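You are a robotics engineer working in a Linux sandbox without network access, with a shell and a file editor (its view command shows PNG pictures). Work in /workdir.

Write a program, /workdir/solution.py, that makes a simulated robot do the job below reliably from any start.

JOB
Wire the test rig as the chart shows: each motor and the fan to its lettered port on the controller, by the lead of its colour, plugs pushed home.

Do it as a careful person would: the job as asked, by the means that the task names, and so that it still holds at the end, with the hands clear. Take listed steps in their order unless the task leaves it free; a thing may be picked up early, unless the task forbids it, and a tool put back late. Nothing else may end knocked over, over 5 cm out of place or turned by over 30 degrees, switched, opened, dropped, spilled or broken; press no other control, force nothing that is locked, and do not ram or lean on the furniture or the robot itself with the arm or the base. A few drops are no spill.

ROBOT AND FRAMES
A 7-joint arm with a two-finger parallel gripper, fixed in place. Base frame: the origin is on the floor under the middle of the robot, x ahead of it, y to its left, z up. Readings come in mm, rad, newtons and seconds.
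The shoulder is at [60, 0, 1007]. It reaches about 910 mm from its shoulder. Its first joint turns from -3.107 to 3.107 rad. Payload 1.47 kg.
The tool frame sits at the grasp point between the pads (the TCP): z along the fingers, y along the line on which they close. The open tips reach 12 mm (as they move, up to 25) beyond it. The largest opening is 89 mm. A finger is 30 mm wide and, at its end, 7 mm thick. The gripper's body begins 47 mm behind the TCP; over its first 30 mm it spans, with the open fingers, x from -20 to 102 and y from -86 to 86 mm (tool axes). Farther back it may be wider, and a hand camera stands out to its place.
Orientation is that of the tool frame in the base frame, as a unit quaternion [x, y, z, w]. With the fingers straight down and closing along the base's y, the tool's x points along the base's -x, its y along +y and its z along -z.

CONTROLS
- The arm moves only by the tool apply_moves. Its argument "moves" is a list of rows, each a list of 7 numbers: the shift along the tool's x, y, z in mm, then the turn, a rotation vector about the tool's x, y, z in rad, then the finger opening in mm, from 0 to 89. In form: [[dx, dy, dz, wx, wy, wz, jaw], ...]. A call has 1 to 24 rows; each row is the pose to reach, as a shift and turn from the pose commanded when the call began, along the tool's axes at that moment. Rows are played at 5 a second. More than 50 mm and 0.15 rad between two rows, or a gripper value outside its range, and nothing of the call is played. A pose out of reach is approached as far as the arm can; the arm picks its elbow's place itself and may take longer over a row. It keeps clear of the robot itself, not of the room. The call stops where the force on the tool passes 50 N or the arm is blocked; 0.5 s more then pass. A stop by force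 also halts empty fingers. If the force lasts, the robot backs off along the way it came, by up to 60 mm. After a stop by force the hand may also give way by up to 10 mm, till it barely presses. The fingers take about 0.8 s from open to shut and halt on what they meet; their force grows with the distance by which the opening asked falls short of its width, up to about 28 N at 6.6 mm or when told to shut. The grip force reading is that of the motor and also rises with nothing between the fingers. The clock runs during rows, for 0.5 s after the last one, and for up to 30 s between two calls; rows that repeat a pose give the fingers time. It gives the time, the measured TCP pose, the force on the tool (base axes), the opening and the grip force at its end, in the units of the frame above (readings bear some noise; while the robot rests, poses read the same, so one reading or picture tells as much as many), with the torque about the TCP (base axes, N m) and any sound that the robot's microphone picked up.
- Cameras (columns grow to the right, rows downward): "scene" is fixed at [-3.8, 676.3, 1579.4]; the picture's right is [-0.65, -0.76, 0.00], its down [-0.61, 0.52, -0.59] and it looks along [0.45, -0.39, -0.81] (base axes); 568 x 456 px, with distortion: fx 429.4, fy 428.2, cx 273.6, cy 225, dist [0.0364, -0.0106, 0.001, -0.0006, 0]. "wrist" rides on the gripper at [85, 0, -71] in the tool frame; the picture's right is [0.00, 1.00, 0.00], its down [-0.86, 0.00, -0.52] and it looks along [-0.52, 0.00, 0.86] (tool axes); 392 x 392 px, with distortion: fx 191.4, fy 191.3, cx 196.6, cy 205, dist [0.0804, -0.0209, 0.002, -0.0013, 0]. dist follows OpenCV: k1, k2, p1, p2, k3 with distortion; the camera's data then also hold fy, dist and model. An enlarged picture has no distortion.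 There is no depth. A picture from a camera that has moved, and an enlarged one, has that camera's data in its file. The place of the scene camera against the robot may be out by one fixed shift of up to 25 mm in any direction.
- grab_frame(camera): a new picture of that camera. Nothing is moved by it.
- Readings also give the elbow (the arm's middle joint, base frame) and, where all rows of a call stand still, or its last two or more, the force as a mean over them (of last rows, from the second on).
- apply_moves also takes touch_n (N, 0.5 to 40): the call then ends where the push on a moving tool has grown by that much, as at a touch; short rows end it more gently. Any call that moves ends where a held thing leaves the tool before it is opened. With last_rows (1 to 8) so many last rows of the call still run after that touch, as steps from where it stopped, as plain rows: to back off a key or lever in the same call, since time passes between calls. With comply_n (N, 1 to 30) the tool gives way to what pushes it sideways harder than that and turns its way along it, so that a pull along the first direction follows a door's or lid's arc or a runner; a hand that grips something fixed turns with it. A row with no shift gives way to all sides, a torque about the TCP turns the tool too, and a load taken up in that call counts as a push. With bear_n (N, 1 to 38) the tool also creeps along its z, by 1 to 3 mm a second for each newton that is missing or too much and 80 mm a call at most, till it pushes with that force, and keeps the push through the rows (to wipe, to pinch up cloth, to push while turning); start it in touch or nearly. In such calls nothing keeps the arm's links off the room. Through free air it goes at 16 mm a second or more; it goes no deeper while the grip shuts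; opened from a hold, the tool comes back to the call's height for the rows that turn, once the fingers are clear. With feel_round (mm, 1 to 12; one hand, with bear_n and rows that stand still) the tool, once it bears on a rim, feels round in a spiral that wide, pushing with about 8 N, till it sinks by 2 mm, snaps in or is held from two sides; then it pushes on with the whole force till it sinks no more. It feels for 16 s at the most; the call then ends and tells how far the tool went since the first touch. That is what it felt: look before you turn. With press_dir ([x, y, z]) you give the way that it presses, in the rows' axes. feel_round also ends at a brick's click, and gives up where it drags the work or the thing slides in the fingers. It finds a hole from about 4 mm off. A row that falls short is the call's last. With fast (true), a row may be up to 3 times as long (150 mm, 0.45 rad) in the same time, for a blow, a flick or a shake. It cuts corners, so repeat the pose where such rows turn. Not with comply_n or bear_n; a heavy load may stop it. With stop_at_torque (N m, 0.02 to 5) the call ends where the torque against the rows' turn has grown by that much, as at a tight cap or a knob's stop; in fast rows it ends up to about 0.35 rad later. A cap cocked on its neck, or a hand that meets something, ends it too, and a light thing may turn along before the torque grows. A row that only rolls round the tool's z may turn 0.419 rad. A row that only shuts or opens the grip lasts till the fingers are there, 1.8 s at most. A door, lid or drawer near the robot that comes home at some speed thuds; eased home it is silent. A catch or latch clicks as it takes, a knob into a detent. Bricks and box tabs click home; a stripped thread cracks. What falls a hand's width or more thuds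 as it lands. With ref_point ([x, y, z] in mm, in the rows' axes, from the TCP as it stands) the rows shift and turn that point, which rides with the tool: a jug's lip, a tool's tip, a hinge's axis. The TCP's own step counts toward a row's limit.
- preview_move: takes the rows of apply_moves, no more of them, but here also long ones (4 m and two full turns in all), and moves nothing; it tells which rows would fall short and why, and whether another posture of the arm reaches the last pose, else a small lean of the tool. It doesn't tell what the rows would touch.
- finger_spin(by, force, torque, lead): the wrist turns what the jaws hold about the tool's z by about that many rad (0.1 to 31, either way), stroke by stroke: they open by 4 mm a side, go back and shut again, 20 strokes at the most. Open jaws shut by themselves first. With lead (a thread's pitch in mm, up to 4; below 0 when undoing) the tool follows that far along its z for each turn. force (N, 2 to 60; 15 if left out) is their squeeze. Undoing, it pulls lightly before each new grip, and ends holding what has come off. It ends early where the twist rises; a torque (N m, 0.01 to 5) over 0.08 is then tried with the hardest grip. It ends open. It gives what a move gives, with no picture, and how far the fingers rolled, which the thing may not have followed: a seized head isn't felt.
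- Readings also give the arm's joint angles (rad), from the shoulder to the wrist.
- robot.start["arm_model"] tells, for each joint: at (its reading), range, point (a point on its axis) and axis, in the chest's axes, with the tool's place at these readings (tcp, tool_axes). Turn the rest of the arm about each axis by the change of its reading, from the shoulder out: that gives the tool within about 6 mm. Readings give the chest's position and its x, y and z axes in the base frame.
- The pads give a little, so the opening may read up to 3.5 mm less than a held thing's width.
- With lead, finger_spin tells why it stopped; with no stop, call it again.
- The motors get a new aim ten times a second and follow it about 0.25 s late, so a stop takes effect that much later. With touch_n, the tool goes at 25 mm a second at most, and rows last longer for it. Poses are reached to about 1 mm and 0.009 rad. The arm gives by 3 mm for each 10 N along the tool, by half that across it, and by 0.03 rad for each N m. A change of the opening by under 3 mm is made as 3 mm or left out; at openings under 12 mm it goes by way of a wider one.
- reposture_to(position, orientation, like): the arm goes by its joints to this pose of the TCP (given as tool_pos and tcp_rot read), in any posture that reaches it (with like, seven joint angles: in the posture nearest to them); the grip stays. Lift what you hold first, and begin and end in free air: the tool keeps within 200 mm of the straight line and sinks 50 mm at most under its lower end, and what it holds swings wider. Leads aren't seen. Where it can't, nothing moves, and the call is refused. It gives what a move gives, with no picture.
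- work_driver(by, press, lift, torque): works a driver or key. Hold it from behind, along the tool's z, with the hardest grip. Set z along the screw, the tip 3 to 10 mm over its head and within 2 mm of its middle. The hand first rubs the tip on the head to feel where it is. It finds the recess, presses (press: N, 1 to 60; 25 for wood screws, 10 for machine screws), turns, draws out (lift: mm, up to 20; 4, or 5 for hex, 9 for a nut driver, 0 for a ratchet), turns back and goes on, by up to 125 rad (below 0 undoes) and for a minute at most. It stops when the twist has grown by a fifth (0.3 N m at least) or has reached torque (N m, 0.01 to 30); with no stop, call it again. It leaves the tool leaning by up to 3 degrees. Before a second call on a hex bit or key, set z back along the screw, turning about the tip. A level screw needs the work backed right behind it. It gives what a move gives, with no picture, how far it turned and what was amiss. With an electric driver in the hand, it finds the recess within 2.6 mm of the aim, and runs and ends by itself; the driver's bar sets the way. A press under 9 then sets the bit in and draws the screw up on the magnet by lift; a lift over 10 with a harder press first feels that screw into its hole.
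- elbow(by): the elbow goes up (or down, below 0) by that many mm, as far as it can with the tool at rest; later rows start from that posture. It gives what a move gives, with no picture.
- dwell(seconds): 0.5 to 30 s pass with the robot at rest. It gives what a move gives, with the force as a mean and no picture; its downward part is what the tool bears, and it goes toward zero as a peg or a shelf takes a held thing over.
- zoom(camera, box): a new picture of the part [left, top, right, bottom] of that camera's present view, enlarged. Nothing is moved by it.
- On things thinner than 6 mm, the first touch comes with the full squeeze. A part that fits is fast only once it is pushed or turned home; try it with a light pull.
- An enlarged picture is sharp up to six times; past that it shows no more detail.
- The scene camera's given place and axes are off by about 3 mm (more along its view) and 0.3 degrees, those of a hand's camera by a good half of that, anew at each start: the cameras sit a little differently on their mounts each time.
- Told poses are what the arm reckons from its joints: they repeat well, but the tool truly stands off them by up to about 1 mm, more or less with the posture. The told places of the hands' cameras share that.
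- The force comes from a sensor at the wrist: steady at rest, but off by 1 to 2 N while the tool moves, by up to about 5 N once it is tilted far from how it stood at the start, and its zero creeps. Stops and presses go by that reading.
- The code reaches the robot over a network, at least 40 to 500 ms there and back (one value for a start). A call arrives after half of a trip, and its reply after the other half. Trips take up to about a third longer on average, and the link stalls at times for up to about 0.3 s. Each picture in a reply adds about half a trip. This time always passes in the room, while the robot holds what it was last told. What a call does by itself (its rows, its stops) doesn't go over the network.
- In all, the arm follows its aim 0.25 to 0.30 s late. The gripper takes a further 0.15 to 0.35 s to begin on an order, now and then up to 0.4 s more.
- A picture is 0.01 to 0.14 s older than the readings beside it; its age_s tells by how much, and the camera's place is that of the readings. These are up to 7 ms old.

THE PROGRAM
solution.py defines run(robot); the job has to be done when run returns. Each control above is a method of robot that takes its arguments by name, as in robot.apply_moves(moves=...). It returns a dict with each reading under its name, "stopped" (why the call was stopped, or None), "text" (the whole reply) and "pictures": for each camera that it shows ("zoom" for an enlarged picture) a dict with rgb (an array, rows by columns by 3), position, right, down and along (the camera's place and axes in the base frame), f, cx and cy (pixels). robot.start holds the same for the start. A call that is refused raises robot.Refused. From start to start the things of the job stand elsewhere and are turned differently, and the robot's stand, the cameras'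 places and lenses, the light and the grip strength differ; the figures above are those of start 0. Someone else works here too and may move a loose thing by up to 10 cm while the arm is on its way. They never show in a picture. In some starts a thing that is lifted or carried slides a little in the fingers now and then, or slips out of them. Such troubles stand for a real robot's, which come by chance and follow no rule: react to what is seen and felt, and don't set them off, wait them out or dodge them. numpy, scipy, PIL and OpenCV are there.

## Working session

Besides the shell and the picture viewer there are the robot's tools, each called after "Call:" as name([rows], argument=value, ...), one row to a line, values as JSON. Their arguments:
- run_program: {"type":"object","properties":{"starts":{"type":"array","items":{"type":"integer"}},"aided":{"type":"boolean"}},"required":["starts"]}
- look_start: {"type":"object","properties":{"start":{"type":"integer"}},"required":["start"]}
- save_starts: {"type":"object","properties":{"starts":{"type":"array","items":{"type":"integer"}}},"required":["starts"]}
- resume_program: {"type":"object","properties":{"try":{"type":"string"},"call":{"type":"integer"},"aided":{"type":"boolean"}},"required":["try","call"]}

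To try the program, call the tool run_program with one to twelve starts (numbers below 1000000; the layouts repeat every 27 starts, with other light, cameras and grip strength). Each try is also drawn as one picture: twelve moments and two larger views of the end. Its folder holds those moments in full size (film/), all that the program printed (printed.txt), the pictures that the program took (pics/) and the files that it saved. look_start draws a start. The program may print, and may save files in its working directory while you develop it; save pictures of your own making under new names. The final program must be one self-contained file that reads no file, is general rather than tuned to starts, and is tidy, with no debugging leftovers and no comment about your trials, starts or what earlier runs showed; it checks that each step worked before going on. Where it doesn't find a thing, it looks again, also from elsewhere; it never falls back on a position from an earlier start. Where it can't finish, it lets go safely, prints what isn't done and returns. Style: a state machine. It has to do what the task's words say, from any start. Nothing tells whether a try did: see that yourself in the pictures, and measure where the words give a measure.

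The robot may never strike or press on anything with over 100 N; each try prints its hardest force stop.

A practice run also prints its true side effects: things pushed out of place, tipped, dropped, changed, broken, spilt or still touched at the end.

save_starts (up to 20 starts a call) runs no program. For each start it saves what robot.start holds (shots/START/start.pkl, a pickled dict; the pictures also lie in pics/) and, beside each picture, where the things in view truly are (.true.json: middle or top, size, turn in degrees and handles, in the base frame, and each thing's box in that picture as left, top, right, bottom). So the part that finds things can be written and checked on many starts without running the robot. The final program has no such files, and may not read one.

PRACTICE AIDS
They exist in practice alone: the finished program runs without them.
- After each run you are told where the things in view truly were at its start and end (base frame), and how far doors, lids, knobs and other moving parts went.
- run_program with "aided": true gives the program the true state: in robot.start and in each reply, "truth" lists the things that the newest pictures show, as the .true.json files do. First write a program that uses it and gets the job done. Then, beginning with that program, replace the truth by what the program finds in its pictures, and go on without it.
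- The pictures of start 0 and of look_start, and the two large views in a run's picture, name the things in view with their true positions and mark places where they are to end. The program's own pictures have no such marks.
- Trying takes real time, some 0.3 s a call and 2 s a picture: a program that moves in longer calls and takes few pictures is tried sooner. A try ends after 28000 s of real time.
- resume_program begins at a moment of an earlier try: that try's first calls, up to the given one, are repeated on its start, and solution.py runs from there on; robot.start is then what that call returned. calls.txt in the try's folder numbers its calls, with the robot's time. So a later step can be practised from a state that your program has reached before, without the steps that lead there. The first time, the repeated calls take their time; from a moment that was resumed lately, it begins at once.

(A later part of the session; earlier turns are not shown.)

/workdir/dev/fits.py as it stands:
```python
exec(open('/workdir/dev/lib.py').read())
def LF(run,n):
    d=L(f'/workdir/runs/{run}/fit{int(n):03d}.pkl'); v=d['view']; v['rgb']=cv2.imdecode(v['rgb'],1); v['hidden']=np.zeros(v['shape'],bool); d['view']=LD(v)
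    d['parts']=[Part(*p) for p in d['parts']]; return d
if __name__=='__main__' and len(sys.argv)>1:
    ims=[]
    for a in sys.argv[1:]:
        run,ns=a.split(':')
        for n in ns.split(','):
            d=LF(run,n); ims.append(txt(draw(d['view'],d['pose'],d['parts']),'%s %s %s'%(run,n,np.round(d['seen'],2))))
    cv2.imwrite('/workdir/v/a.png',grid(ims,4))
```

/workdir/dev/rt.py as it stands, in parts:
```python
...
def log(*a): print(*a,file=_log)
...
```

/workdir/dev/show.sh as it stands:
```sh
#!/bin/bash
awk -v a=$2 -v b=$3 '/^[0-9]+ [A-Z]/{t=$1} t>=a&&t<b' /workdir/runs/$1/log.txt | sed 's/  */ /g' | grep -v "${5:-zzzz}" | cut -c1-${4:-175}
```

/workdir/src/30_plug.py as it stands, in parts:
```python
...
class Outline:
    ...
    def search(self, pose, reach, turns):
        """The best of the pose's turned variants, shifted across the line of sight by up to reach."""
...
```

```bash
cd /workdir && cat dev/pstat.py; grep -h -B1 'PUSH' runs/04[01]*/log.txt runs/03[12]*/log.txt | grep -A1 held | grep -v '^--' | paste - - | grep -E 'MISS|felt' | sed 's/  */ /g; s/fit[0-9]* held //; s/moved \[[^]]*\]//; s/PUSH //; s/False\|True//' | cut -c1-330
```

```text
import re,glob,sys,numpy as np
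rows=[]
for f in sorted(sum((glob.glob('/workdir/runs/%s_*/log.txt'%p) for p in sys.argv[1:]),[])):
    held=None;w=None
    L=open(f).read().split('\n')
    for i,l in enumerate(L):
        if ' held ' in l and 'fit' in l: held=l
        if 'width' in l: w=float(l.split()[1])
        if 'PUSH' in l:
            s=np.array(re.search(r'socket \[([^\]]*)\]',l)[1].split(),float); e=np.array(re.search(r'err \[([^\]]*)\]',l)[1].split(),float)
            it=np.array(re.search(r'intool \[([^\]]*)\]',held)[1].split(),float); p,r=map(float,re.search(r'pitch (\S+) roll (\S+)',held).groups())
            aim=float(re.search(r'aim (\S+)',l)[1]); seat=[x for x in L[i:i+4] if ' seat ' in x]
            sz=float(seat[0].split('(')[1].split()[2]) if seat and 'HIT' in l else np.nan
            rows.append((f.split('/')[3],l.split()[3],'HIT' in l,'felt' in l,aim,s[0],s[2],it[0],it[2],p,r,w,e[0],e[2],sz,float(held.split()[2])))
first=[r for r in rows if r[4]==.5]
print(len(first),'miss',sum(not r[2] for r in first),'felt',sum(r[3] for r in first))
for name,k in(('socket z',6),('tool x',7),('tool z',8),('pitch',9),('roll',10),('width',11),('match',15)):
    v=np.array([r[k] for r in first]); o=np.argsort(v)
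    print(name,' | '.join('%.1f..%.1f m%d f%d'%(v[c].min(),v[c].max(),sum(not first[i][2] for i in c),sum(first[i][3] for i in c)) for c in np.array_split(o,6)))
for r in rows:
    if not r[2] or r[3] or r[4]!=.5: print(*r)
ok=[r for r in first if r[2] and not r[3]]
print('plain hits: err x',np.mean([r[12] for r in ok]).round(2),np.std([r[12] for r in ok]).round(2),'err z',np.mean([r[13] for r in ok]).round(2),np.std([r[13] for r in ok]).round(2),'socket z',np.mean([r[6] for r in ok]).round(2),np.std([r[6] for r in ok]).round(2),'seat-socket z',np.nanmean([r[14]-r[6] for r in ok]).round(2),np.nanstd([r[14]-r[6] for r in ok]).round(2))
 0.99 (191.4 -51.9 68.5 h89 u-6 r0)  intool [ 8.9 0. 21.9] pitch 3.5 roll -0.1	 HIT  blue socket [190.8 0.4 38.8] aim 0.5 felt err [-0.7 -0.1 0.7] F [ 0. -0. -1.] [(7, 8.8), (0, 0.1), 't8']
 0.97 (42.5 -51.6 69.7 h89 u9 r-0)  intool [10.1 0.1 21.8] pitch -7.3 roll 0.4	 HIT  red socket [39.9 0.1 39.5] aim 0.5 felt err [0. 0.6 0.4] F [ 0. -0. -1.] [(4, 7.7), (0, -0.6), 't6']
 0.99 (275.8 -51.9 69.8 h89 u-0 r0)  intool [ 9.5 -0. 22. ] pitch 3.9 roll -0.7	 HIT  yellow socket [275.5 -0.4 39.5] aim 0.5 felt err [-0.3 0.6 0.5] F [ 0. -1. -0.] [(7, 8.1), (1, -0.6), 't7']
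 0.91 (366.3 -50.9 70.9 h89 u4 r1)  intool [ 9.4 -0. 22.5] pitch 0.9 roll -0.0	 HIT  white socket [365.4 0.1 39.3] aim 0.5 felt err [-0.4 0.1 0.7] F [-1. -0. 0.] [(5, 8.1), (0, -0.1), 't7']
 0.93 (-40.0 -52.4 69.6 h90 u-0 r1)  intool [ 8.8 0.2 20.9] pitch 4.8 roll 1.2	 MISS  yellow socket [-40. 0.1 39.8] aim 0.5 err [ -0.2 -14.6 0.7] F [-1. 0. -1.] [(6, 6.8), (9, 6.2), (12, 5.5), (16, 4.9), (20, 4.3), (24, 4.0), (0, 14.6), 't11']
 0.94 (-40.0 -52.2 69.4 h90 u-0 r-0)  intool [ 8.8 0.1 21. ] pitch 5.4 roll 1.4	 HIT  yellow socket [-40. 0.1 39.8] aim 2.5 felt err [-1. 0.7 0.9] F [-0. -1. -1.] [(9, 8.6), (1, -0.7), 't7']
 0.99 (273.9 -53.0 69.1 h90 u0 r0)  intool [ 8.3 0.3 21.8] pitch 4.1 roll 0.0	 HIT  yellow socket [275.2 0. 40.1] aim 0.5 felt err [-1.1 1.5 1. ] F [ -4. -14. 5.] [(7, 7.2), (13, 6.8), (1, -0.1), (5, -0.1), (11, -0.3), (14, -1.5), 't12']
 0.93 (-275.2 -52.5 69.6 h90 u-0 r-0)  intool [ 8.1 -0.2 24. ] pitch 4.7 roll -6.0	 HIT  red socket [-274.8 0.1 39.7] aim 0.5 felt err [ 0.5 0.2 -0.4] F [-0. -1. -0.] [(8, 7.5), (12, 7.2), (1, -0.2), 't7']
 0.98 (275.4 -52.3 69.3 h90 u0 r-0)  intool [ 8.7 -0.1 22.6] pitch 3.5 roll -0.1	 HIT  yellow socket [274.8 0.2 39.7] aim 0.5 felt err [0.4 0.4 0.3] F [ 1. -1. 0.] [(6, 7.7), (1, -0.4), 't8']
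 1.00 (366.2 -52.5 70.3 h90 u-0 r0)  intool [ 8.3 -0.1 22.2] pitch 4.0 roll -0.5	 HIT  white socket [364.7 0.2 39.8] aim 0.5 felt err [ 0.4 -0.1 -0.3] F [ 0. -1. 1.] [(6, 7.8), (1, 0.1), 't7']
 0.97 (40.6 -51.2 68.1 h89 u-0 r0)  intool [ 8.8 1. 21.3] pitch 3.6 roll 0.2	 HIT  red socket [40.6 0.8 38.1] aim 0.5 felt err [-1.8 2.4 2.9] F [ 1. -1. 0.] [(9, 9.0), (1, -2.4), 't7']
 0.98 (78.0 -53.0 69.4 h91 u-0 r0)  intool [ 8.5 0.8 25.1] pitch 2.3 roll -0.3	 HIT  blue socket [79.8 0.2 39.2] aim 0.5 felt err [-1.1 1.3 2. ] F [ 0. -1. 0.] [(8, 7.6), (1, -1.3), 't6']
 0.99 (190.9 -53.3 70.6 h90 u-0 r0)  intool [ 9.5 0.8 21.4] pitch 3.9 roll -0.1	 HIT  blue socket [190.4 -0.5 40.3] aim 0.5 felt err [-1.4 1.7 0.9] F [ 1. -1. 0.] [(5, 7.2), (9, 7.1), (14, 6.7), (1, -1.7), 't10']
 0.98 (275.6 -52.5 71.3 h90 u-0 r-0)  intool [ 9. 0.9 21.3] pitch 3.5 roll 0.4	 HIT  yellow socket [275.3 0. 40.7] aim 0.5 felt err [-2.2 1. 0.2] F [ 1. -1. 0.] [(5, 7.9), (1, -1.0), 't11']
 0.86 (-2.4 -54.4 67.8 h91 u-3 r0)  intool [ 9.4 1. 21.7] pitch 5.8 roll -0.4	 HIT  white socket [-0.1 0.7 38. ] aim 0.5 felt err [-0.9 -0.6 1.5] F [ 1. 7. -3.] [(12, 10.2), (-7, 0.6), 't6']
 0.98 (-189.9 -53.1 70.6 h90 u-0 r-0)  intool [ 9.2 0.1 18.9] pitch 3.7 roll -0.3	 HIT  green socket [-190.1 0. 41. ] aim 0.5 felt err [0.3 0.7 2.1] F [-0. -1. -0.] [(10, 8.6), (1, -0.7), 't6']
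 0.94 (79.0 -53.4 72.1 h90 u0 r0)  intool [ 9.4 0.1 19.2] pitch 3.5 roll -0.2	 HIT  blue socket [80.1 -0.1 41.4] aim 0.5 felt err [0. 1.3 1.8] F [ 0. -1. -0.] [(8, 8.2), (1, -1.3), 't6']
 0.99 (190.2 -51.3 69.4 h90 u-0 r0)  intool [ 9. -0.3 23.1] pitch 11.5 roll -6.1	 MISS  blue socket [190. -0.2 41.2] aim 0.5 felt err [ 6.5 -10.4 8.2] F [0. 0. 0.] [(7, 8.1), (9, 6.5), (13, 6.4), (0, 10.4), 't22']
 0.96 (40.5 -51.3 70.3 h90 u-0 r-0)  intool [ 9. 0.1 18.7] pitch 2.9 roll -0.3	 HIT  red socket [40. 0.1 41.1] aim 0.5 felt err [1.5 0.9 2.5] F [ 0. -1. 1.] [(9, 8.6), (1, -0.9), 't9']
 0.94 (-38.7 -52.9 68.2 h91 u-0 r-2)  intool [ 8.7 -0.2 21.8] pitch 11.7 roll -1.1	 HIT  yellow socket [-40. 0. 41.2] aim 0.5 felt err [0.9 0.3 2.7] F [-0. -0. 0.] [(7, 7.5), (11, 7.4), (16, 7.1), (0, -0.3), 't12']
 0.92 (276.4 -51.7 70.4 h89 u0 r-0)  intool [ 9. 0. 18.7] pitch 3.4 roll -0.4	 HIT  yellow socket [275.2 0.2 41. ] aim 0.5 felt err [0.5 1. 2.2] F [ 0. -1. 0.] [(7, 8.6), (1, -1.0), 't7']
 0.88 (0.6 -54.9 71.0 h91 u-0 r1)  intool [ 8.2 -0. 21.9] pitch 11.7 roll -0.0	 HIT  white socket [ 0. 0.1 41.1] aim 0.5 felt err [0.2 0.3 2. ] F [-0. -0. 1.] [(11, 9.9), (0, -0.3), 't6']
 0.86 (367.9 -51.0 72.0 h90 u0 r-0)  intool [ 8.6 -0.1 19. ] pitch 3.9 roll -1.9	 HIT  white socket [365.3 -0.2 41.2] aim 0.5 felt err [0.7 1. 2.2] F [-0. -1. 1.] [(7, 9.5), (1, -1.0), 't9']
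 0.98 (-2.6 -53.2 71.1 h90 u-0 r1)  intool [ 8.8 0.3 21.5] pitch 4.5 roll -2.0	 HIT  white socket [-0.1 -0.1 40. ] aim 0.5 felt err [-1.8 1.5 0.7] F [-0. -1. -1.] [(10, 7.1), (13, 6.9), (1, -1.5), 't20']
 0.91 (275.8 -51.1 69.2 h90 u-0 r-0)  intool [ 9. -0.6 22.1] pitch 3.6 roll -0.1	 HIT  yellow socket [275.1 0. 39.4] aim 0.5 felt err [-1.1 1.1 1. ] F [ -0. -13. -0.] [(8, 7.2), (11, 7.0), (12, 6.5), (5, 3.3), (11, 3.2), (15, 2.9), (13, -1.1), 't24']
 0.86 (366.2 -51.4 72.2 h90 u-0 r1)  intool [ 7.5 -0.5 20. ] pitch -3.8 roll 0.0	 HIT  white socket [365. -0.2 39.3] aim 0.5 felt err [0.2 0.8 0.9] F [-1. -2. 1.] [(9, 9.2), (2, -0.8), 't9']
 0.99 (-274.9 -51.6 69.3 h90 u-0 r0)  intool [ 9.1 -0.1 21.6] pitch 3.2 roll 0.1	 HIT  red socket [-274.9 0.1 39.5] aim 0.5 felt err [0.1 0.1 0.3] F [-0. -1. -0.] [(7, 7.8), (1, -0.1), 't6']
 1.00 (38.7 -53.0 69.3 h90 u-0 r-0)  intool [ 8.8 1. 23.5] pitch 3.6 roll 4.8	 MISS  red socket [39.8 -0.1 39.7] aim 0.5 err [ -0.2 -14.9 -0.5] F [ 0. 0. -0.] [(6, 5.9), (8, 4.8), (12, 3.6), (14, 3.1), (14, 1.4), (22, 0.6), (0, 14.9), 't10']
 0.97 (276.2 -51.8 69.4 h90 u-0 r-0)  intool [ 8.5 -0.3 21.7] pitch 3.8 roll -0.5	 MISS  yellow socket [275.9 0.1 40.1] aim 0.5 felt err [-1.3 -3.2 1.8] F [ 13. 17. -10.] [(9, 7.6), (6, 2.9), (10, 2.8), (15, 2.6), (21, 2.5), (24, 2.2), (-17, 3.2), 't26']
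 0.98 (275.0 -52.2 69.7 h90 u0 r-0)  intool [ 8.8 0.5 21.5] pitch 4.0 roll 0.6	 HIT  yellow socket [275.1 0.2 40. ] aim 0.5 felt err [-1.2 0.5 0.8] F [-0. -2. 0.] [(8, 8.1), (2, -0.5), 't8']
 0.97 (190.9 -51.3 69.3 h90 u-0 r0)  intool [ 9.3 -0.2 22.1] pitch 2.9 roll -0.1	 HIT  blue socket [190.1 0.2 39.6] aim 0.5 felt err [-0.2 0.9 1.5] F [ 0. -1. 0.] [(7, 8.1), (1, -0.9), 't7']
 1.00 (40.1 -52.1 69.9 h90 u0 r0)  intool [ 9.9 -0.2 21.8] pitch 4.1 roll 0.1	 HIT  red socket [39.9 -0. 39.5] aim 0.5 felt err [0.5 0.6 1. ] F [-0. -1. -0.] [(7, 7.6), (1, -0.6), 't7']
 0.98 (275.9 -52.6 68.4 h90 u-0 r-0)  intool [ 9.3 -0.2 22.3] pitch 3.9 roll -0.4	 MISS  yellow socket [275.3 -0.2 39.7] aim 0.5 felt err [ -2.7 -14.2 2.6] F [ 0. -0. 0.] [(7, 7.5), (11, 7.3), (15, 7.0), (2, 2.6), (6, 2.5), (12, 2.4), (15, 2.2), (19, 2.0), (21, 1.2), (25, 0.8), (0, 14.2), 't27']
 0.91 (1.1 -52.6 69.3 h89 u0 r6)  intool [ 8.6 -0.7 24.9] pitch 11.9 roll -3.0	 MISS  white socket [-0. 0.2 39.9] aim 0.5 err [ 1.2 -14.9 -0. ] F [ 0. -1. 0.] [(7, 7.5), (11, 6.3), (13, 5.8), (18, 5.5), (22, 5.1), (1, 14.9), 't8']
 0.89 (0.8 -52.0 69.5 h89 u-1 r0)  intool [ 8.6 -0.7 24.9] pitch 12.4 roll -3.2	 HIT  white socket [-0. 0.2 39.9] aim 2.5 felt err [-0. -0. -0.3] F [ -0. -11. 0.] [(6, 8.1), (13, 4.2), (15, 4.0), (11, 0.0), 't21']
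 0.99 (-190.7 -53.7 70.3 h90 u0 r-0)  intool [ 8.6 -0.3 22.2] pitch 3.8 roll 0.1	 MISS  green socket [-190.7 -0.4 40. ] aim 0.5 felt err [ 0.3 -14.5 2.2] F [ 0. -1. 0.] [(8, 7.7), (2, 1.0), (7, 0.8), (13, 0.7), (16, 0.5), (19, 0.1), (23, -0.2), (1, 14.5), 't21']
 1.00 (40.8 -52.9 70.0 h90 u-0 r-0)  intool [ 9.1 -0.3 22.3] pitch 3.7 roll 0.5	 HIT  red socket [40.2 0.4 39.9] aim 0.5 felt err [ 0.7 -0. 0.7] F [-0. -2. -0.] [(10, 8.0), (2, 0.0), 't7']
 0.95 (-276.2 -53.4 69.2 h91 u1 r-4)  intool [ 7.7 -0.5 23.9] pitch 3.5 roll -1.8	 HIT  red socket [-275.9 -0.5 39.8] aim 0.5 felt err [0.7 0.2 1.2] F [ 0. -2. 0.] [(9, 7.8), (2, -0.2), 't6']
 1.00 (190.1 -52.4 69.7 h90 u-0 r0)  intool [ 9. -0.3 22.7] pitch 2.9 roll -0.2	 HIT  blue socket [190.6 0. 39.8] aim 0.5 felt err [-0.2 0.6 1.6] F [ 0. -3. 0.] [(7, 7.8), (3, -0.6), 't10']
 0.84 (1.6 -55.1 67.8 h92 u-2 r-0)  intool [ 8.3 -0. 23. ] pitch 6.4 roll 2.3	 MISS  white socket [-0.1 0.3 39.9] aim 0.5 err [ 1.5 -14.9 0.8] F [ 1. -2. 0.] [(7, 6.5), (10, 5.8), (12, 5.2), (16, 4.3), (22, 4.1), (25, 3.9), (2, 14.9), 't9']
 0.79 (0.5 -52.2 69.5 h89 u-1 r-0)  intool [ 8. -0.1 23.4] pitch 7.5 roll 2.7	 HIT  white socket [-0.1 0.3 39.9] aim 2.5 felt err [-0.3 -0.3 0.3] F [ 0. -13. 2.] [(6, 7.9), (8, 4.4), (12, 4.3), (16, 3.8), (13, 0.3), 't22']
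 0.93 (275.3 -52.3 69.5 h89 u-0 r0)  intool [ 7.4 0.1 18.5] pitch 3.8 roll -0.6	 HIT  yellow socket [275. 0.3 39. ] aim 0.5 felt err [-0.8 1.1 0.6] F [-0. -1. 0.] [(8, 7.7), (1, -1.1), 't9']
 1.00 (189.6 -53.3 69.3 h90 u-0 r0)  intool [ 9.5 0.6 21.8] pitch 3.6 roll 0.0	 HIT  blue socket [190.1 0.1 39.4] aim 0.5 felt err [-0.3 0.7 0.4] F [-1. -9. 0.] [(7, 7.1), (12, 6.7), (10, 3.4), (14, 3.1), (9, -0.7), 't22']
 0.99 (-39.4 -55.6 68.8 h91 u-0 r-0)  intool [ 8.4 -0.4 25.1] pitch 8.6 roll -5.2	 MISS  yellow socket [-40. -0.1 40. ] aim 0.5 err [ 0.3 -15.5 1. ] F [ 0. -0. -0.] [(5, 6.3), (8, 4.8), (11, 4.0), (16, 3.3), (19, 3.0), (22, 1.6), (0, 15.5), 't9']
 0.99 (-39.8 -52.1 69.9 h90 u-4 r0)  intool [ 8.6 -0.5 25.5] pitch 12.5 roll -5.3	 MISS  yellow socket [-40. -0.1 40. ] aim 2.5 err [ -0.9 -14.3 1.8] F [0. 0. 0.] [(6, 6.6), (9, 5.4), (12, 4.3), (15, 3.8), (19, 3.5), (25, 3.0), (0, 14.3), 't9']
 0.99 (-39.3 -51.5 69.6 h90 u-2 r-1)  intool [ 8.5 -0.4 25.7] pitch 14.7 roll -4.5	 HIT  yellow socket [-40. -0.1 40. ] aim -1.5 felt err [-0.1 0.8 0.2] F [ 1. -1. -0.] [(9, 8.1), (1, -0.8), 't6']
 0.81 (276.4 -51.6 68.3 h89 u-1 r-0)  intool [ 8.6 0. 22.6] pitch 4.0 roll 0.2	 MISS  yellow socket [275.5 0.6 39.1] aim 0.5 felt err [ -0.8 -14.7 2.8] F [ 0. 0. -0.] [(9, 8.2), (1, 4.1), (6, 4.1), (10, 4.0), (13, 3.8), (17, 3.4), (21, 2.9), (0, 14.7), 't23']
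 0.85 (275.6 -51.1 68.9 h90 u-1 r-0)  intool [ 8.5 0. 22.7] pitch 4.5 roll 0.1	 HIT  yellow socket [275.5 0.6 39.1] aim 2.5 felt err [ 0.2 -0.3 2. ] F [ 1. -1. -0.] [(7, 7.9), (1, 0.3), 't6']
 0.99 (274.2 -51.7 69.9 h90 u-0 r-0)  intool [ 8.7 -1. 21.5] pitch 4.2 roll -0.0	 MISS  yellow socket [274.8 -0.1 40. ] aim 0.5 felt err [ -1.8 -14.9 0.8] F [ 0. 0. -0.] [(6, 7.1), (9, 7.0), (14, 6.6), (1, 3.2), (4, 3.2), (9, 3.0), (12, 2.9), (15, 2.9), (17, 2.6), (21, 2.2), (0, 14.9), 't22']
 1.00 (191.1 -50.6 71.3 h89 u0 r0)  intool [ 8.4 -1.3 21.2] pitch 3.0 roll 0.1	 HIT  blue socket [190.1 0. 39.9] aim 0.5 felt err [0.2 1.7 2. ] F [ 0. -2. -0.] [(8, 7.1), (13, 6.8), (2, -1.7), 't12']
 0.99 (274.7 -52.1 70.4 h90 u0 r-0)  intool [ 8.6 -1.2 23. ] pitch 3.9 roll -0.5	 MISS  yellow socket [275.2 0. 40. ] aim 0.5 felt err [ -1. -15.3 1.9] F [1. 1. 0.] [(5, 7.6), (10, 7.4), (13, 7.1), (0, 1.6), (4, 1.5), (10, 1.3), (14, 1.1), (17, 0.8), (20, 0.5), (23, -0.1), (-1, 15.3), 't23']
 0.94 (274.3 -52.1 69.8 h90 u-1 r0)  intool [ 8.6 -1.1 23. ] pitch 4.6 roll -1.0	 MISS  yellow socket [275.2 0. 40. ] aim 2.5 felt err [ -0.8 -14.5 2.2] F [1. 1. 1.] [(6, 7.0), (10, 6.8), (15, 6.4), (1, 2.0), (5, 2.0), (11, 1.8), (13, 1.6), (18, 1.2), (19, 1.0), (24, 0.4), (-1, 14.5), 't23']
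 0.94 (274.5 -51.6 68.8 h90 u-1 r-0)  intool [ 8.6 -1.1 23.1] pitch 5.6 roll -1.1	 MISS  yellow socket [275.2 0. 40. ] aim -1.5 felt err [-1.4 -3.8 0.3] F [ 14. 19. -10.] [(7, 7.4), (11, 7.1), (14, 6.5), (4, 3.8), (11, 3.7), (16, 3.5), (18, 3.4), (21, 2.9), (-19, 3.8), 't30']
 0.95 (275.9 -51.7 70.6 h91 u0 r-0)  intool [ 8.9 -1.2 22.7] pitch 4.4 roll 0.0	 HIT  yellow socket [275.2 0. 40. ] aim 0.5 felt err [-0.1 1.6 0.7] F [ 1. -1. 1.] [(5, 7.4), (12, 7.1), (1, -1.6), 't19']
 0.96 (79.2 -53.3 68.8 h90 u0 r-1)  intool [ 8.6 -0.3 24.9] pitch 3.8 roll -10.0	 MISS  blue socket [80.2 -0.1 39.7] aim 0.5 felt err [ 0.9 -15. 3.7] F [ 0. 0. -1.] [(7, 7.0), (12, 6.6), (0, 2.4), (7, 2.3), (11, 2.1), (13, 1.9), (18, 1.7), (23, 1.4), (0, 15.0), 't23']
 0.97 (79.9 -53.5 69.3 h90 u-0 r0)  intool [ 8. -1.2 25.7] pitch 4.1 roll -11.3	 HIT  blue socket [80.1 0.1 39.8] aim 0.5 felt err [1.6 0.9 0.9] F [ 0. -1. -0.] [(6, 6.6), (9, 6.5), (16, 6.3), (1, -0.9), 't15']
 0.98 (41.3 -52.4 69.0 h90 u-0 r-1)  intool [ 8.1 0.1 23.7] pitch 3.2 roll 6.1	 HIT  red socket [39.9 -0.2 39.8] aim 0.5 felt err [0.3 0.7 0.1] F [ 0. -0. -1.] [(6, 6.7), (10, 6.3), (15, 6.2), (0, -0.7), 't13']
 0.90 (-275.5 -52.8 69.5 h90 u2 r-0)  intool [ 8.7 0.6 21.6] pitch 1.1 roll 0.3	 HIT  red socket [-274.6 -0.1 40.3] aim 0.5 felt err [-0.6 0.6 1.3] F [-0. -1. -0.] [(4, 7.8), (1, -0.6), 't7']
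 0.98 (-39.2 -52.8 68.5 h90 u0 r-1)  intool [ 8.8 0.5 24.7] pitch 12.1 roll 0.8	 MISS  yellow socket [-39.9 0.1 40.1] aim 0.5 felt err [ 0.2 -14.7 4.5] F [ 0. 0. -0.] [(6, 7.7), (1, 2.0), (7, 1.9), (12, 1.8), (14, 1.7), (19, 1.4), (24, 1.2), (0, 14.7), 't18']
 0.97 (364.4 -52.6 68.7 h90 u0 r0)  intool [ 8.5 0.5 21.7] pitch 4.1 roll 0.1	 HIT  white socket [364.2 0.2 38.8] aim 0.5 felt err [0.2 0.4 2.9] F [ 0. -1. 0.] [(7, 7.9), (1, -0.4), 't6']
 0.95 (80.4 -53.1 70.3 h90 u0 r0)  intool [ 8.3 -1.3 25.5] pitch 4.0 roll -10.6	 MISS  blue socket [80.1 -0.1 40.3] aim 0.5 err [ 0.1 -14. 0.7] F [ 0. -1. 0.] [(5, 6.2), (8, 4.5), (11, 3.6), (14, 3.1), (18, 2.4), (21, 2.1), (23, 0.7), (1, 14.0), 't13']
 0.98 (79.8 -51.4 69.5 h90 u-3 r-1)  intool [ 8.9 -1.3 26.5] pitch 6.4 roll -9.2	 MISS  blue socket [80.1 -0.1 40.3] aim 2.5 felt err [ -0.7 -14.5 4.1] F [-0. -0. 0.] [(6, 6.3), (8, 6.1), (14, 5.9), (1, 4.9), (7, 4.6), (11, 4.3), (15, 4.0), (18, 3.7), (23, 3.4), (0, 14.5), 't23']
 0.92 (41.0 -52.4 69.8 h89 u-0 r0)  intool [ 8.8 0.2 25.7] pitch 4.6 roll 11.0	 MISS  red socket [39.9 -0. 40.2] aim 0.5 err [ 0.2 -14.3 1.1] F [-0. 0. 0.] [(7, 6.7), (12, 6.4), (17, 5.8), (19, 5.7), (24, 5.4), (0, 14.3), 't10']
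 0.91 (40.0 -51.7 70.9 h90 u-1 r0)  intool [ 8.7 0.1 25.8] pitch 5.6 roll 10.5	 MISS  red socket [39.9 -0. 40.2] aim 2.5 felt err [-0.7 -9.5 10. ] F [-0. -0. 0.] [(6, 6.4), (10, 6.2), (16, 6.1), (8, 3.1), (13, 3.0), (19, 2.7), (24, 2.5), (0, 9.5), 't29']
 0.99 (189.9 -52.5 69.2 h90 u-0 r0)  intool [ 9.5 0.2 21.7] pitch 4.3 roll 0.6	 HIT  blue socket [190.5 -0.3 40.1] aim 0.5 felt err [-0.5 0.9 -0.1] F [-0. -1. -0.] [(3, 7.4), (8, 7.1), (12, 6.6), (1, -0.9), 't8']
 0.88 (41.3 -51.4 68.4 h91 u2 r-4)  intool [ 6.7 0.9 19.7] pitch 1.4 roll 2.8	 MISS  red socket [39.8 0.5 39. ] aim 0.5 felt err [ 1. -15.2 1.1] F [-0. 1. -1.] [(7, 6.8), (11, 6.7), (15, 6.5), (0, 6.6), (5, 6.5), (11, 6.5), (15, 6.2), (-1, 15.2), 't15']
 0.94 (39.3 -52.6 68.4 h90 u-0 r-1)  intool [ 9. 0.4 23.2] pitch 3.9 roll 5.7	 MISS  red socket [40.1 -0.2 39.5] aim 0.5 err [ -0.1 -14.6 1.3] F [0. 0. 1.] [(5, 6.7), (8, 5.3), (11, 4.0), (14, 3.4), (16, 3.0), (21, 2.9), (24, 2.6), (0, 14.6), 't14']
 0.98 (40.3 -52.4 69.1 h91 u-2 r0)  intool [ 8.9 0.4 23.4] pitch 5.8 roll 5.0	 MISS  red socket [40.1 -0.2 39.5] aim 2.5 felt err [ -0.4 -14.5 2.6] F [0. 0. 0.] [(9, 7.9), (1, 3.1), (5, 3.0), (10, 2.9), (13, 2.7), (18, 2.6), (22, 2.4), (0, 14.5), 't22']
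 0.98 (39.8 -52.6 68.6 h90 u-2 r0)  intool [ 8.8 0.4 23.4] pitch 7.3 roll 4.5	 HIT  red socket [40.1 -0.2 39.5] aim -1.5 felt err [-1.2 1.8 0.3] F [-0. -1. 0.] [(7, 7.0), (10, 6.2), (14, 6.1), (1, -1.8), 't16']
 0.98 (274.7 -52.1 67.8 h90 u0 r-0)  intool [ 8.2 0.2 22.1] pitch -0.8 roll 0.4	 HIT  yellow socket [275.2 0.1 39.6] aim 0.5 felt err [-1.9 1.6 0.2] F [ -0. -17. 1.] [(6, 7.1), (10, 6.9), (14, 6.6), (5, 2.9), (9, 2.8), (15, 2.7), (17, 0.5), (17, -1.6), 't28']
 1.00 (189.0 -53.3 68.4 h90 u-1 r-0)  intool [ 9.6 0.5 21.9] pitch 3.3 roll 0.4	 HIT  blue socket [190.3 0.2 39.8] aim 0.5 felt err [-0.3 0.8 1.6] F [ 0. -0. -0.] [(7, 7.5), (14, 6.9), (0, -0.8), 't8']
 0.90 (364.6 -54.1 69.5 h89 u0 r1)  intool [ 9.5 0.5 21.4] pitch 3.6 roll 0.0	 HIT  white socket [365.2 -0.1 40.2] aim 0.5 felt err [-0.1 1. 1. ] F [ 0. -1. -0.] [(11, 9.3), (1, -1.0), 't7']
 0.95 (275.2 -51.9 68.8 h90 u5 r-1)  intool [ 8.8 0.1 21.7] pitch -1.3 roll 0.3	 HIT  yellow socket [275. 0.1 39. ] aim 0.5 felt err [-1.5 1.1 1.9] F [ 1. -1. -0.] [(4, 7.0), (9, 6.7), (14, 6.4), (1, -1.1), 't14']
 1.00 (-1.6 -52.6 71.4 h90 u1 r-2)  intool [ 7.2 0.1 23.9] pitch 3.7 roll -3.7	 MISS  white socket [-0.1 0.2 39.6] aim 0.5 err [ 0.2 -14.5 0. ] F [ 0. 0. -0.] [(6, 6.1), (9, 5.1), (12, 4.6), (16, 3.7), (18, 2.6), (21, 2.1), (0, 14.5), 't11']
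 0.90 (0.2 -50.9 69.8 h89 u-3 r-0)  intool [ 7.3 0.1 24.2] pitch 6.8 roll -3.5	 MISS  white socket [-0.1 0.2 39.6] aim 2.5 err [ 0.2 -15.3 -0.2] F [-0. 0. -0.] [(4, 7.5), (6, 5.8), (10, 4.9), (14, 4.1), (19, 3.6), (23, 3.3), (0, 15.3), 't11']
 0.98 (39.8 -52.2 69.2 h90 u-0 r-0)  intool [ 8.8 0. 21.7] pitch 3.2 roll -0.2	 HIT  red socket [40. 0.3 39.6] aim 0.5 felt err [-0.1 0.2 0.5] F [ 0. -1. -0.] [(7, 7.7), (1, -0.2), 't7']
 0.92 (0.7 -51.8 69.5 h90 u0 r-1)  intool [ 8.4 0.2 25.3] pitch 11.7 roll 3.0	 MISS  white socket [ 0.1 0.1 40. ] aim 0.5 err [ -1. -15.6 0.5] F [ 0. 0. -1.] [(6, 7.4), (9, 5.7), (12, 5.5), (16, 5.3), (21, 4.7), (0, 15.6), 't10']
 0.95 (-0.3 -52.3 69.8 h90 u-2 r-0)  intool [ 8.3 0.3 25.4] pitch 14.1 roll 3.5	 MISS  white socket [ 0.1 0.1 40. ] aim 2.5 felt err [ -2.1 -14.2 1.4] F [ 0. 0. -1.] [(12, 10.1), (0, 2.8), (7, 2.7), (12, 2.6), (15, 2.4), (20, 2.4), (23, 2.2), (0, 14.2), 't23']
 0.95 (0.6 -51.1 69.7 h90 u-1 r-0)  intool [ 8.2 0.3 25.6] pitch 15.3 roll 3.8	 MISS  white socket [ 0.1 0.1 40. ] aim -1.5 felt err [ -2.2 -14.8 2.3] F [ 0. 0. -1.] [(10, 8.4), (1, 2.2), (7, 2.1), (12, 1.9), (14, 1.8), (20, 1.7), (23, 1.5), (0, 14.8), 't21']
 0.94 (-40.1 -50.9 67.5 h91 u0 r-0)  intool [ 8.4 0.1 22.5] pitch 4.2 roll 0.5	 MISS  yellow socket [-40. -0. 39.9] aim 0.5 err [ -0.2 -14.8 -0.1] F [ 0. 1. -0.] [(5, 6.3), (7, 5.0), (9, 4.5), (13, 3.3), (14, 1.0), (17, 0.8), (21, 0.7), (-1, 14.8), 't10']
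 0.82 (365.5 -52.6 69.3 h91 u-0 r-2)  intool [ 9.4 -0.4 26.3] pitch -17.4 roll 7.7	 MISS  white socket [365.1 -0. 40. ] aim 0.5 felt err [ -0.3 -10.5 1. ] F [0. 0. 1.] [(7, 7.7), (10, 4.2), (11, 4.2), (16, 3.9), (19, 3.7), (21, 3.4), (0, 10.5), 't29']
 0.88 (366.2 -48.1 68.4 h89 u-1 r3)  intool [ 9.2 -0.5 26.4] pitch -15.2 roll 4.3	 HIT  white socket [365.1 -0. 40. ] aim 2.5 felt err [-0.6 -0.3 -0.5] F [ 2. 6. -2.] [(10, 10.2), (-6, 0.3), 't11']
```

```bash
cd /workdir && cat > dev/lookstat.py <<'E'
import sys,re,glob
n=0
for f in sorted(sum((glob.glob(f'/workdir/runs/{p}*/log.txt') for p in sys.argv[1:]),[])):
    L=open(f).read().split('\n')
    for i,l in enumerate(L):
        if re.match(r'\d+ PICK',l):
            blk=[]
            for x in L[i+1:]:
                if re.match(r'\d+ CHOOSE',x): break
                blk.append(x)
            looks=[x for x in blk if ' look ' in x]
            if len(looks)<3: continue
            n+=1
            v=[(float(x.split()[2]),*map(float,re.search(r'h(\S+) u(\S+) r(\S+)\)',x).groups())) for x in looks[:3]]
            d=[abs((v[2][k]-v[1][k]+90)%180-90) for k in (1,2,3)]
            if max(d)>7:
                w=[x.split()[1] for x in blk if 'width' in x]
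                print(f.split('/')[3],l,v,w,[x.split()[1] for x in blk if re.match(r'\d+ [A-Z]',x)], 'firm' if 'firm' in L[i-1] else 'weak')
print(n)
E
python3 dev/lookstat.py 031 032 040 041 | cut -c1-230
```

```text
031_start104 867 PICK white [(1.0, 66.0, 0.0, 0.0), (1.0, 66.0, 0.0, -0.0), (0.9, 66.0, -0.0, -12.0)] ['18.4'] ['INSERT', 'RELEASE'] firm
031_start71 311 PICK red [(0.84, -7.0, -0.0, 0.0), (0.83, -7.0, -0.0, 1.0), (0.64, -6.0, -15.0, -0.0)] ['18.0'] ['INSERT', 'RELEASE'] firm
032_start60 1028 PICK white [(1.0, 40.0, -0.0, 1.0), (0.91, 40.0, -8.0, 3.0), (0.99, 40.0, -0.0, 1.0)] ['17.9'] ['INSERT', 'RELEASE'] firm
032_start62 479 PICK yellow [(0.83, 166.0, -17.0, -3.0), (0.76, 167.0, -23.0, -5.0), (0.83, 166.0, -14.0, 0.0)] ['18.0'] ['INSERT', 'PUT_DOWN'] firm
032_start63 616 PICK white [(0.99, 30.0, -0.0, 0.0), (0.93, 30.0, -8.0, 2.0), (0.95, 30.0, 0.0, 0.0)] ['18.0'] ['INSERT', 'RELEASE'] firm
032_start64 419 PICK red [(0.93, 9.0, 0.0, -0.0), (0.77, 9.0, -0.0, -0.0), (0.72, 8.0, -18.0, 0.0)] ['18.0'] ['INSERT', 'RELEASE'] firm
032_start67 337 PICK red [(0.86, 13.0, -5.0, -2.0), (0.86, 12.0, -5.0, -1.0), (0.65, 12.0, -15.0, -0.0)] ['18.0'] ['INSERT', 'RELEASE'] firm
032_start77 1040 PICK white [(0.97, 68.0, -0.0, -15.0), (0.97, 68.0, 0.0, -16.0), (0.79, 68.0, 19.0, -4.0)] ['18.5'] ['RECOVER', 'PUT_DOWN'] firm
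032_start77 1081 PICK white [(0.9, 36.0, 1.0, -22.0), (0.94, 36.0, 0.0, -25.0), (0.5, 27.0, -4.0, -37.0)] [] ['RECOVER', 'LET_GO'] firm
032_start77 1110 PICK white [(0.89, 36.0, -0.0, -30.0), (0.93, 37.0, -0.0, -29.0), (0.97, 43.0, 24.0, -33.0)] ['18.7'] ['INSERT', 'RELEASE'] firm
040_start60 392 PICK red [(0.97, 21.0, 0.0, -62.0), (0.95, 21.0, -0.0, -62.0), (0.98, 21.0, 0.0, -25.0)] ['0.0'] ['RECOVER', 'LET_GO'] firm
040_start78 372 PICK red [(0.84, 14.0, -0.0, -0.0), (0.76, 14.0, -1.0, -0.0), (0.72, 12.0, -18.0, 1.0)] ['18.1'] ['INSERT', 'RELEASE'] firm
040_start81 554 PICK white [(0.97, -0.0, -0.0, -0.0), (0.92, -1.0, -8.0, 0.0), (0.87, -1.0, 0.0, -0.0)] ['18.9'] ['HOIST', 'LAY', 'PAY_OUT', 'INSERT', 'RELEASE'] firm
041_start131 848 PICK white [(0.93, 18.0, 5.0, -0.0), (0.95, 18.0, 10.0, 0.0), (0.95, 18.0, 0.0, -0.0)] ['18.0'] ['HOIST', 'LAY', 'PAY_OUT', 'INSERT', 'RELEASE'] firm
041_start88 233 PICK red [(0.76, -3.0, -1.0, 2.0), (0.68, -3.0, -18.0, 2.0), (0.99, -3.0, 0.0, -0.0)] ['18.1'] ['INSERT', 'PUT_DOWN'] firm
041_start88 466 PICK red [(0.98, -119.0, 0.0, -19.0), (1.0, -119.0, 0.0, -21.0), (0.36, -122.0, -1.0, 35.0)] [] ['RECOVER', 'LET_GO'] firm
041_start88 554 PICK red [(0.99, -122.0, 0.0, -18.0), (1.0, -122.0, 1.0, -20.0), (0.78, -127.0, 1.0, -3.0)] ['0.0'] ['RECOVER', 'LET_GO'] firm
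041_start93 600 PICK white [(0.96, 33.0, -0.0, -2.0), (0.81, 33.0, -15.0, -3.0), (0.98, 32.0, 0.0, 0.0)] ['17.9'] ['INSERT', 'PUT_DOWN'] firm
041_start94 334 PICK red [(0.85, 12.0, -4.0, 0.0), (0.81, 12.0, -5.0, -0.0), (0.57, 11.0, -17.0, -0.0)] [] ['RECOVER', 'LET_GO'] firm
041_start94 354 PICK red [(0.83, 12.0, -3.0, 0.0), (0.83, 12.0, -5.0, -0.0), (0.69, 11.0, -18.0, -0.0)] ['17.9'] ['INSERT', 'RELEASE'] firm
041_start98 298 PICK red [(0.8, -6.0, -0.0, -1.0), (0.81, -6.0, -0.0, 2.0), (0.67, -6.0, -14.0, -1.0)] ['17.9'] ['INSERT', 'RELEASE'] firm
041_start98 788 PICK white [(1.0, 26.0, -0.0, 0.0), (0.97, 26.0, -8.0, 0.0), (0.99, 26.0, 0.0, 0.0)] ['17.9'] ['INSERT', 'RELEASE'] firm
517
```

```bash
cd /workdir && for a in 041_start94:334 041_start98:298 040_start78:372 041_start88:233 041_start93:600 032_start64:419; do r=${a%%:*}; t=${a##*:}; echo -n "$r:"; dev/show.sh $r $t $((t+1)) | grep look | sed -n 2,3p | awk '{printf "%d,", substr($1,4)+0}' | sed 's/,$/ /'; done > /tmp/args; cat /tmp/args; python3 dev/fits.py $(cat /tmp/args)
```

```text
041_start94:32,33 041_start98:26,27 040_start78:32,33 041_start88:25,26 041_start93:60,61 032_start64:35,36 
```

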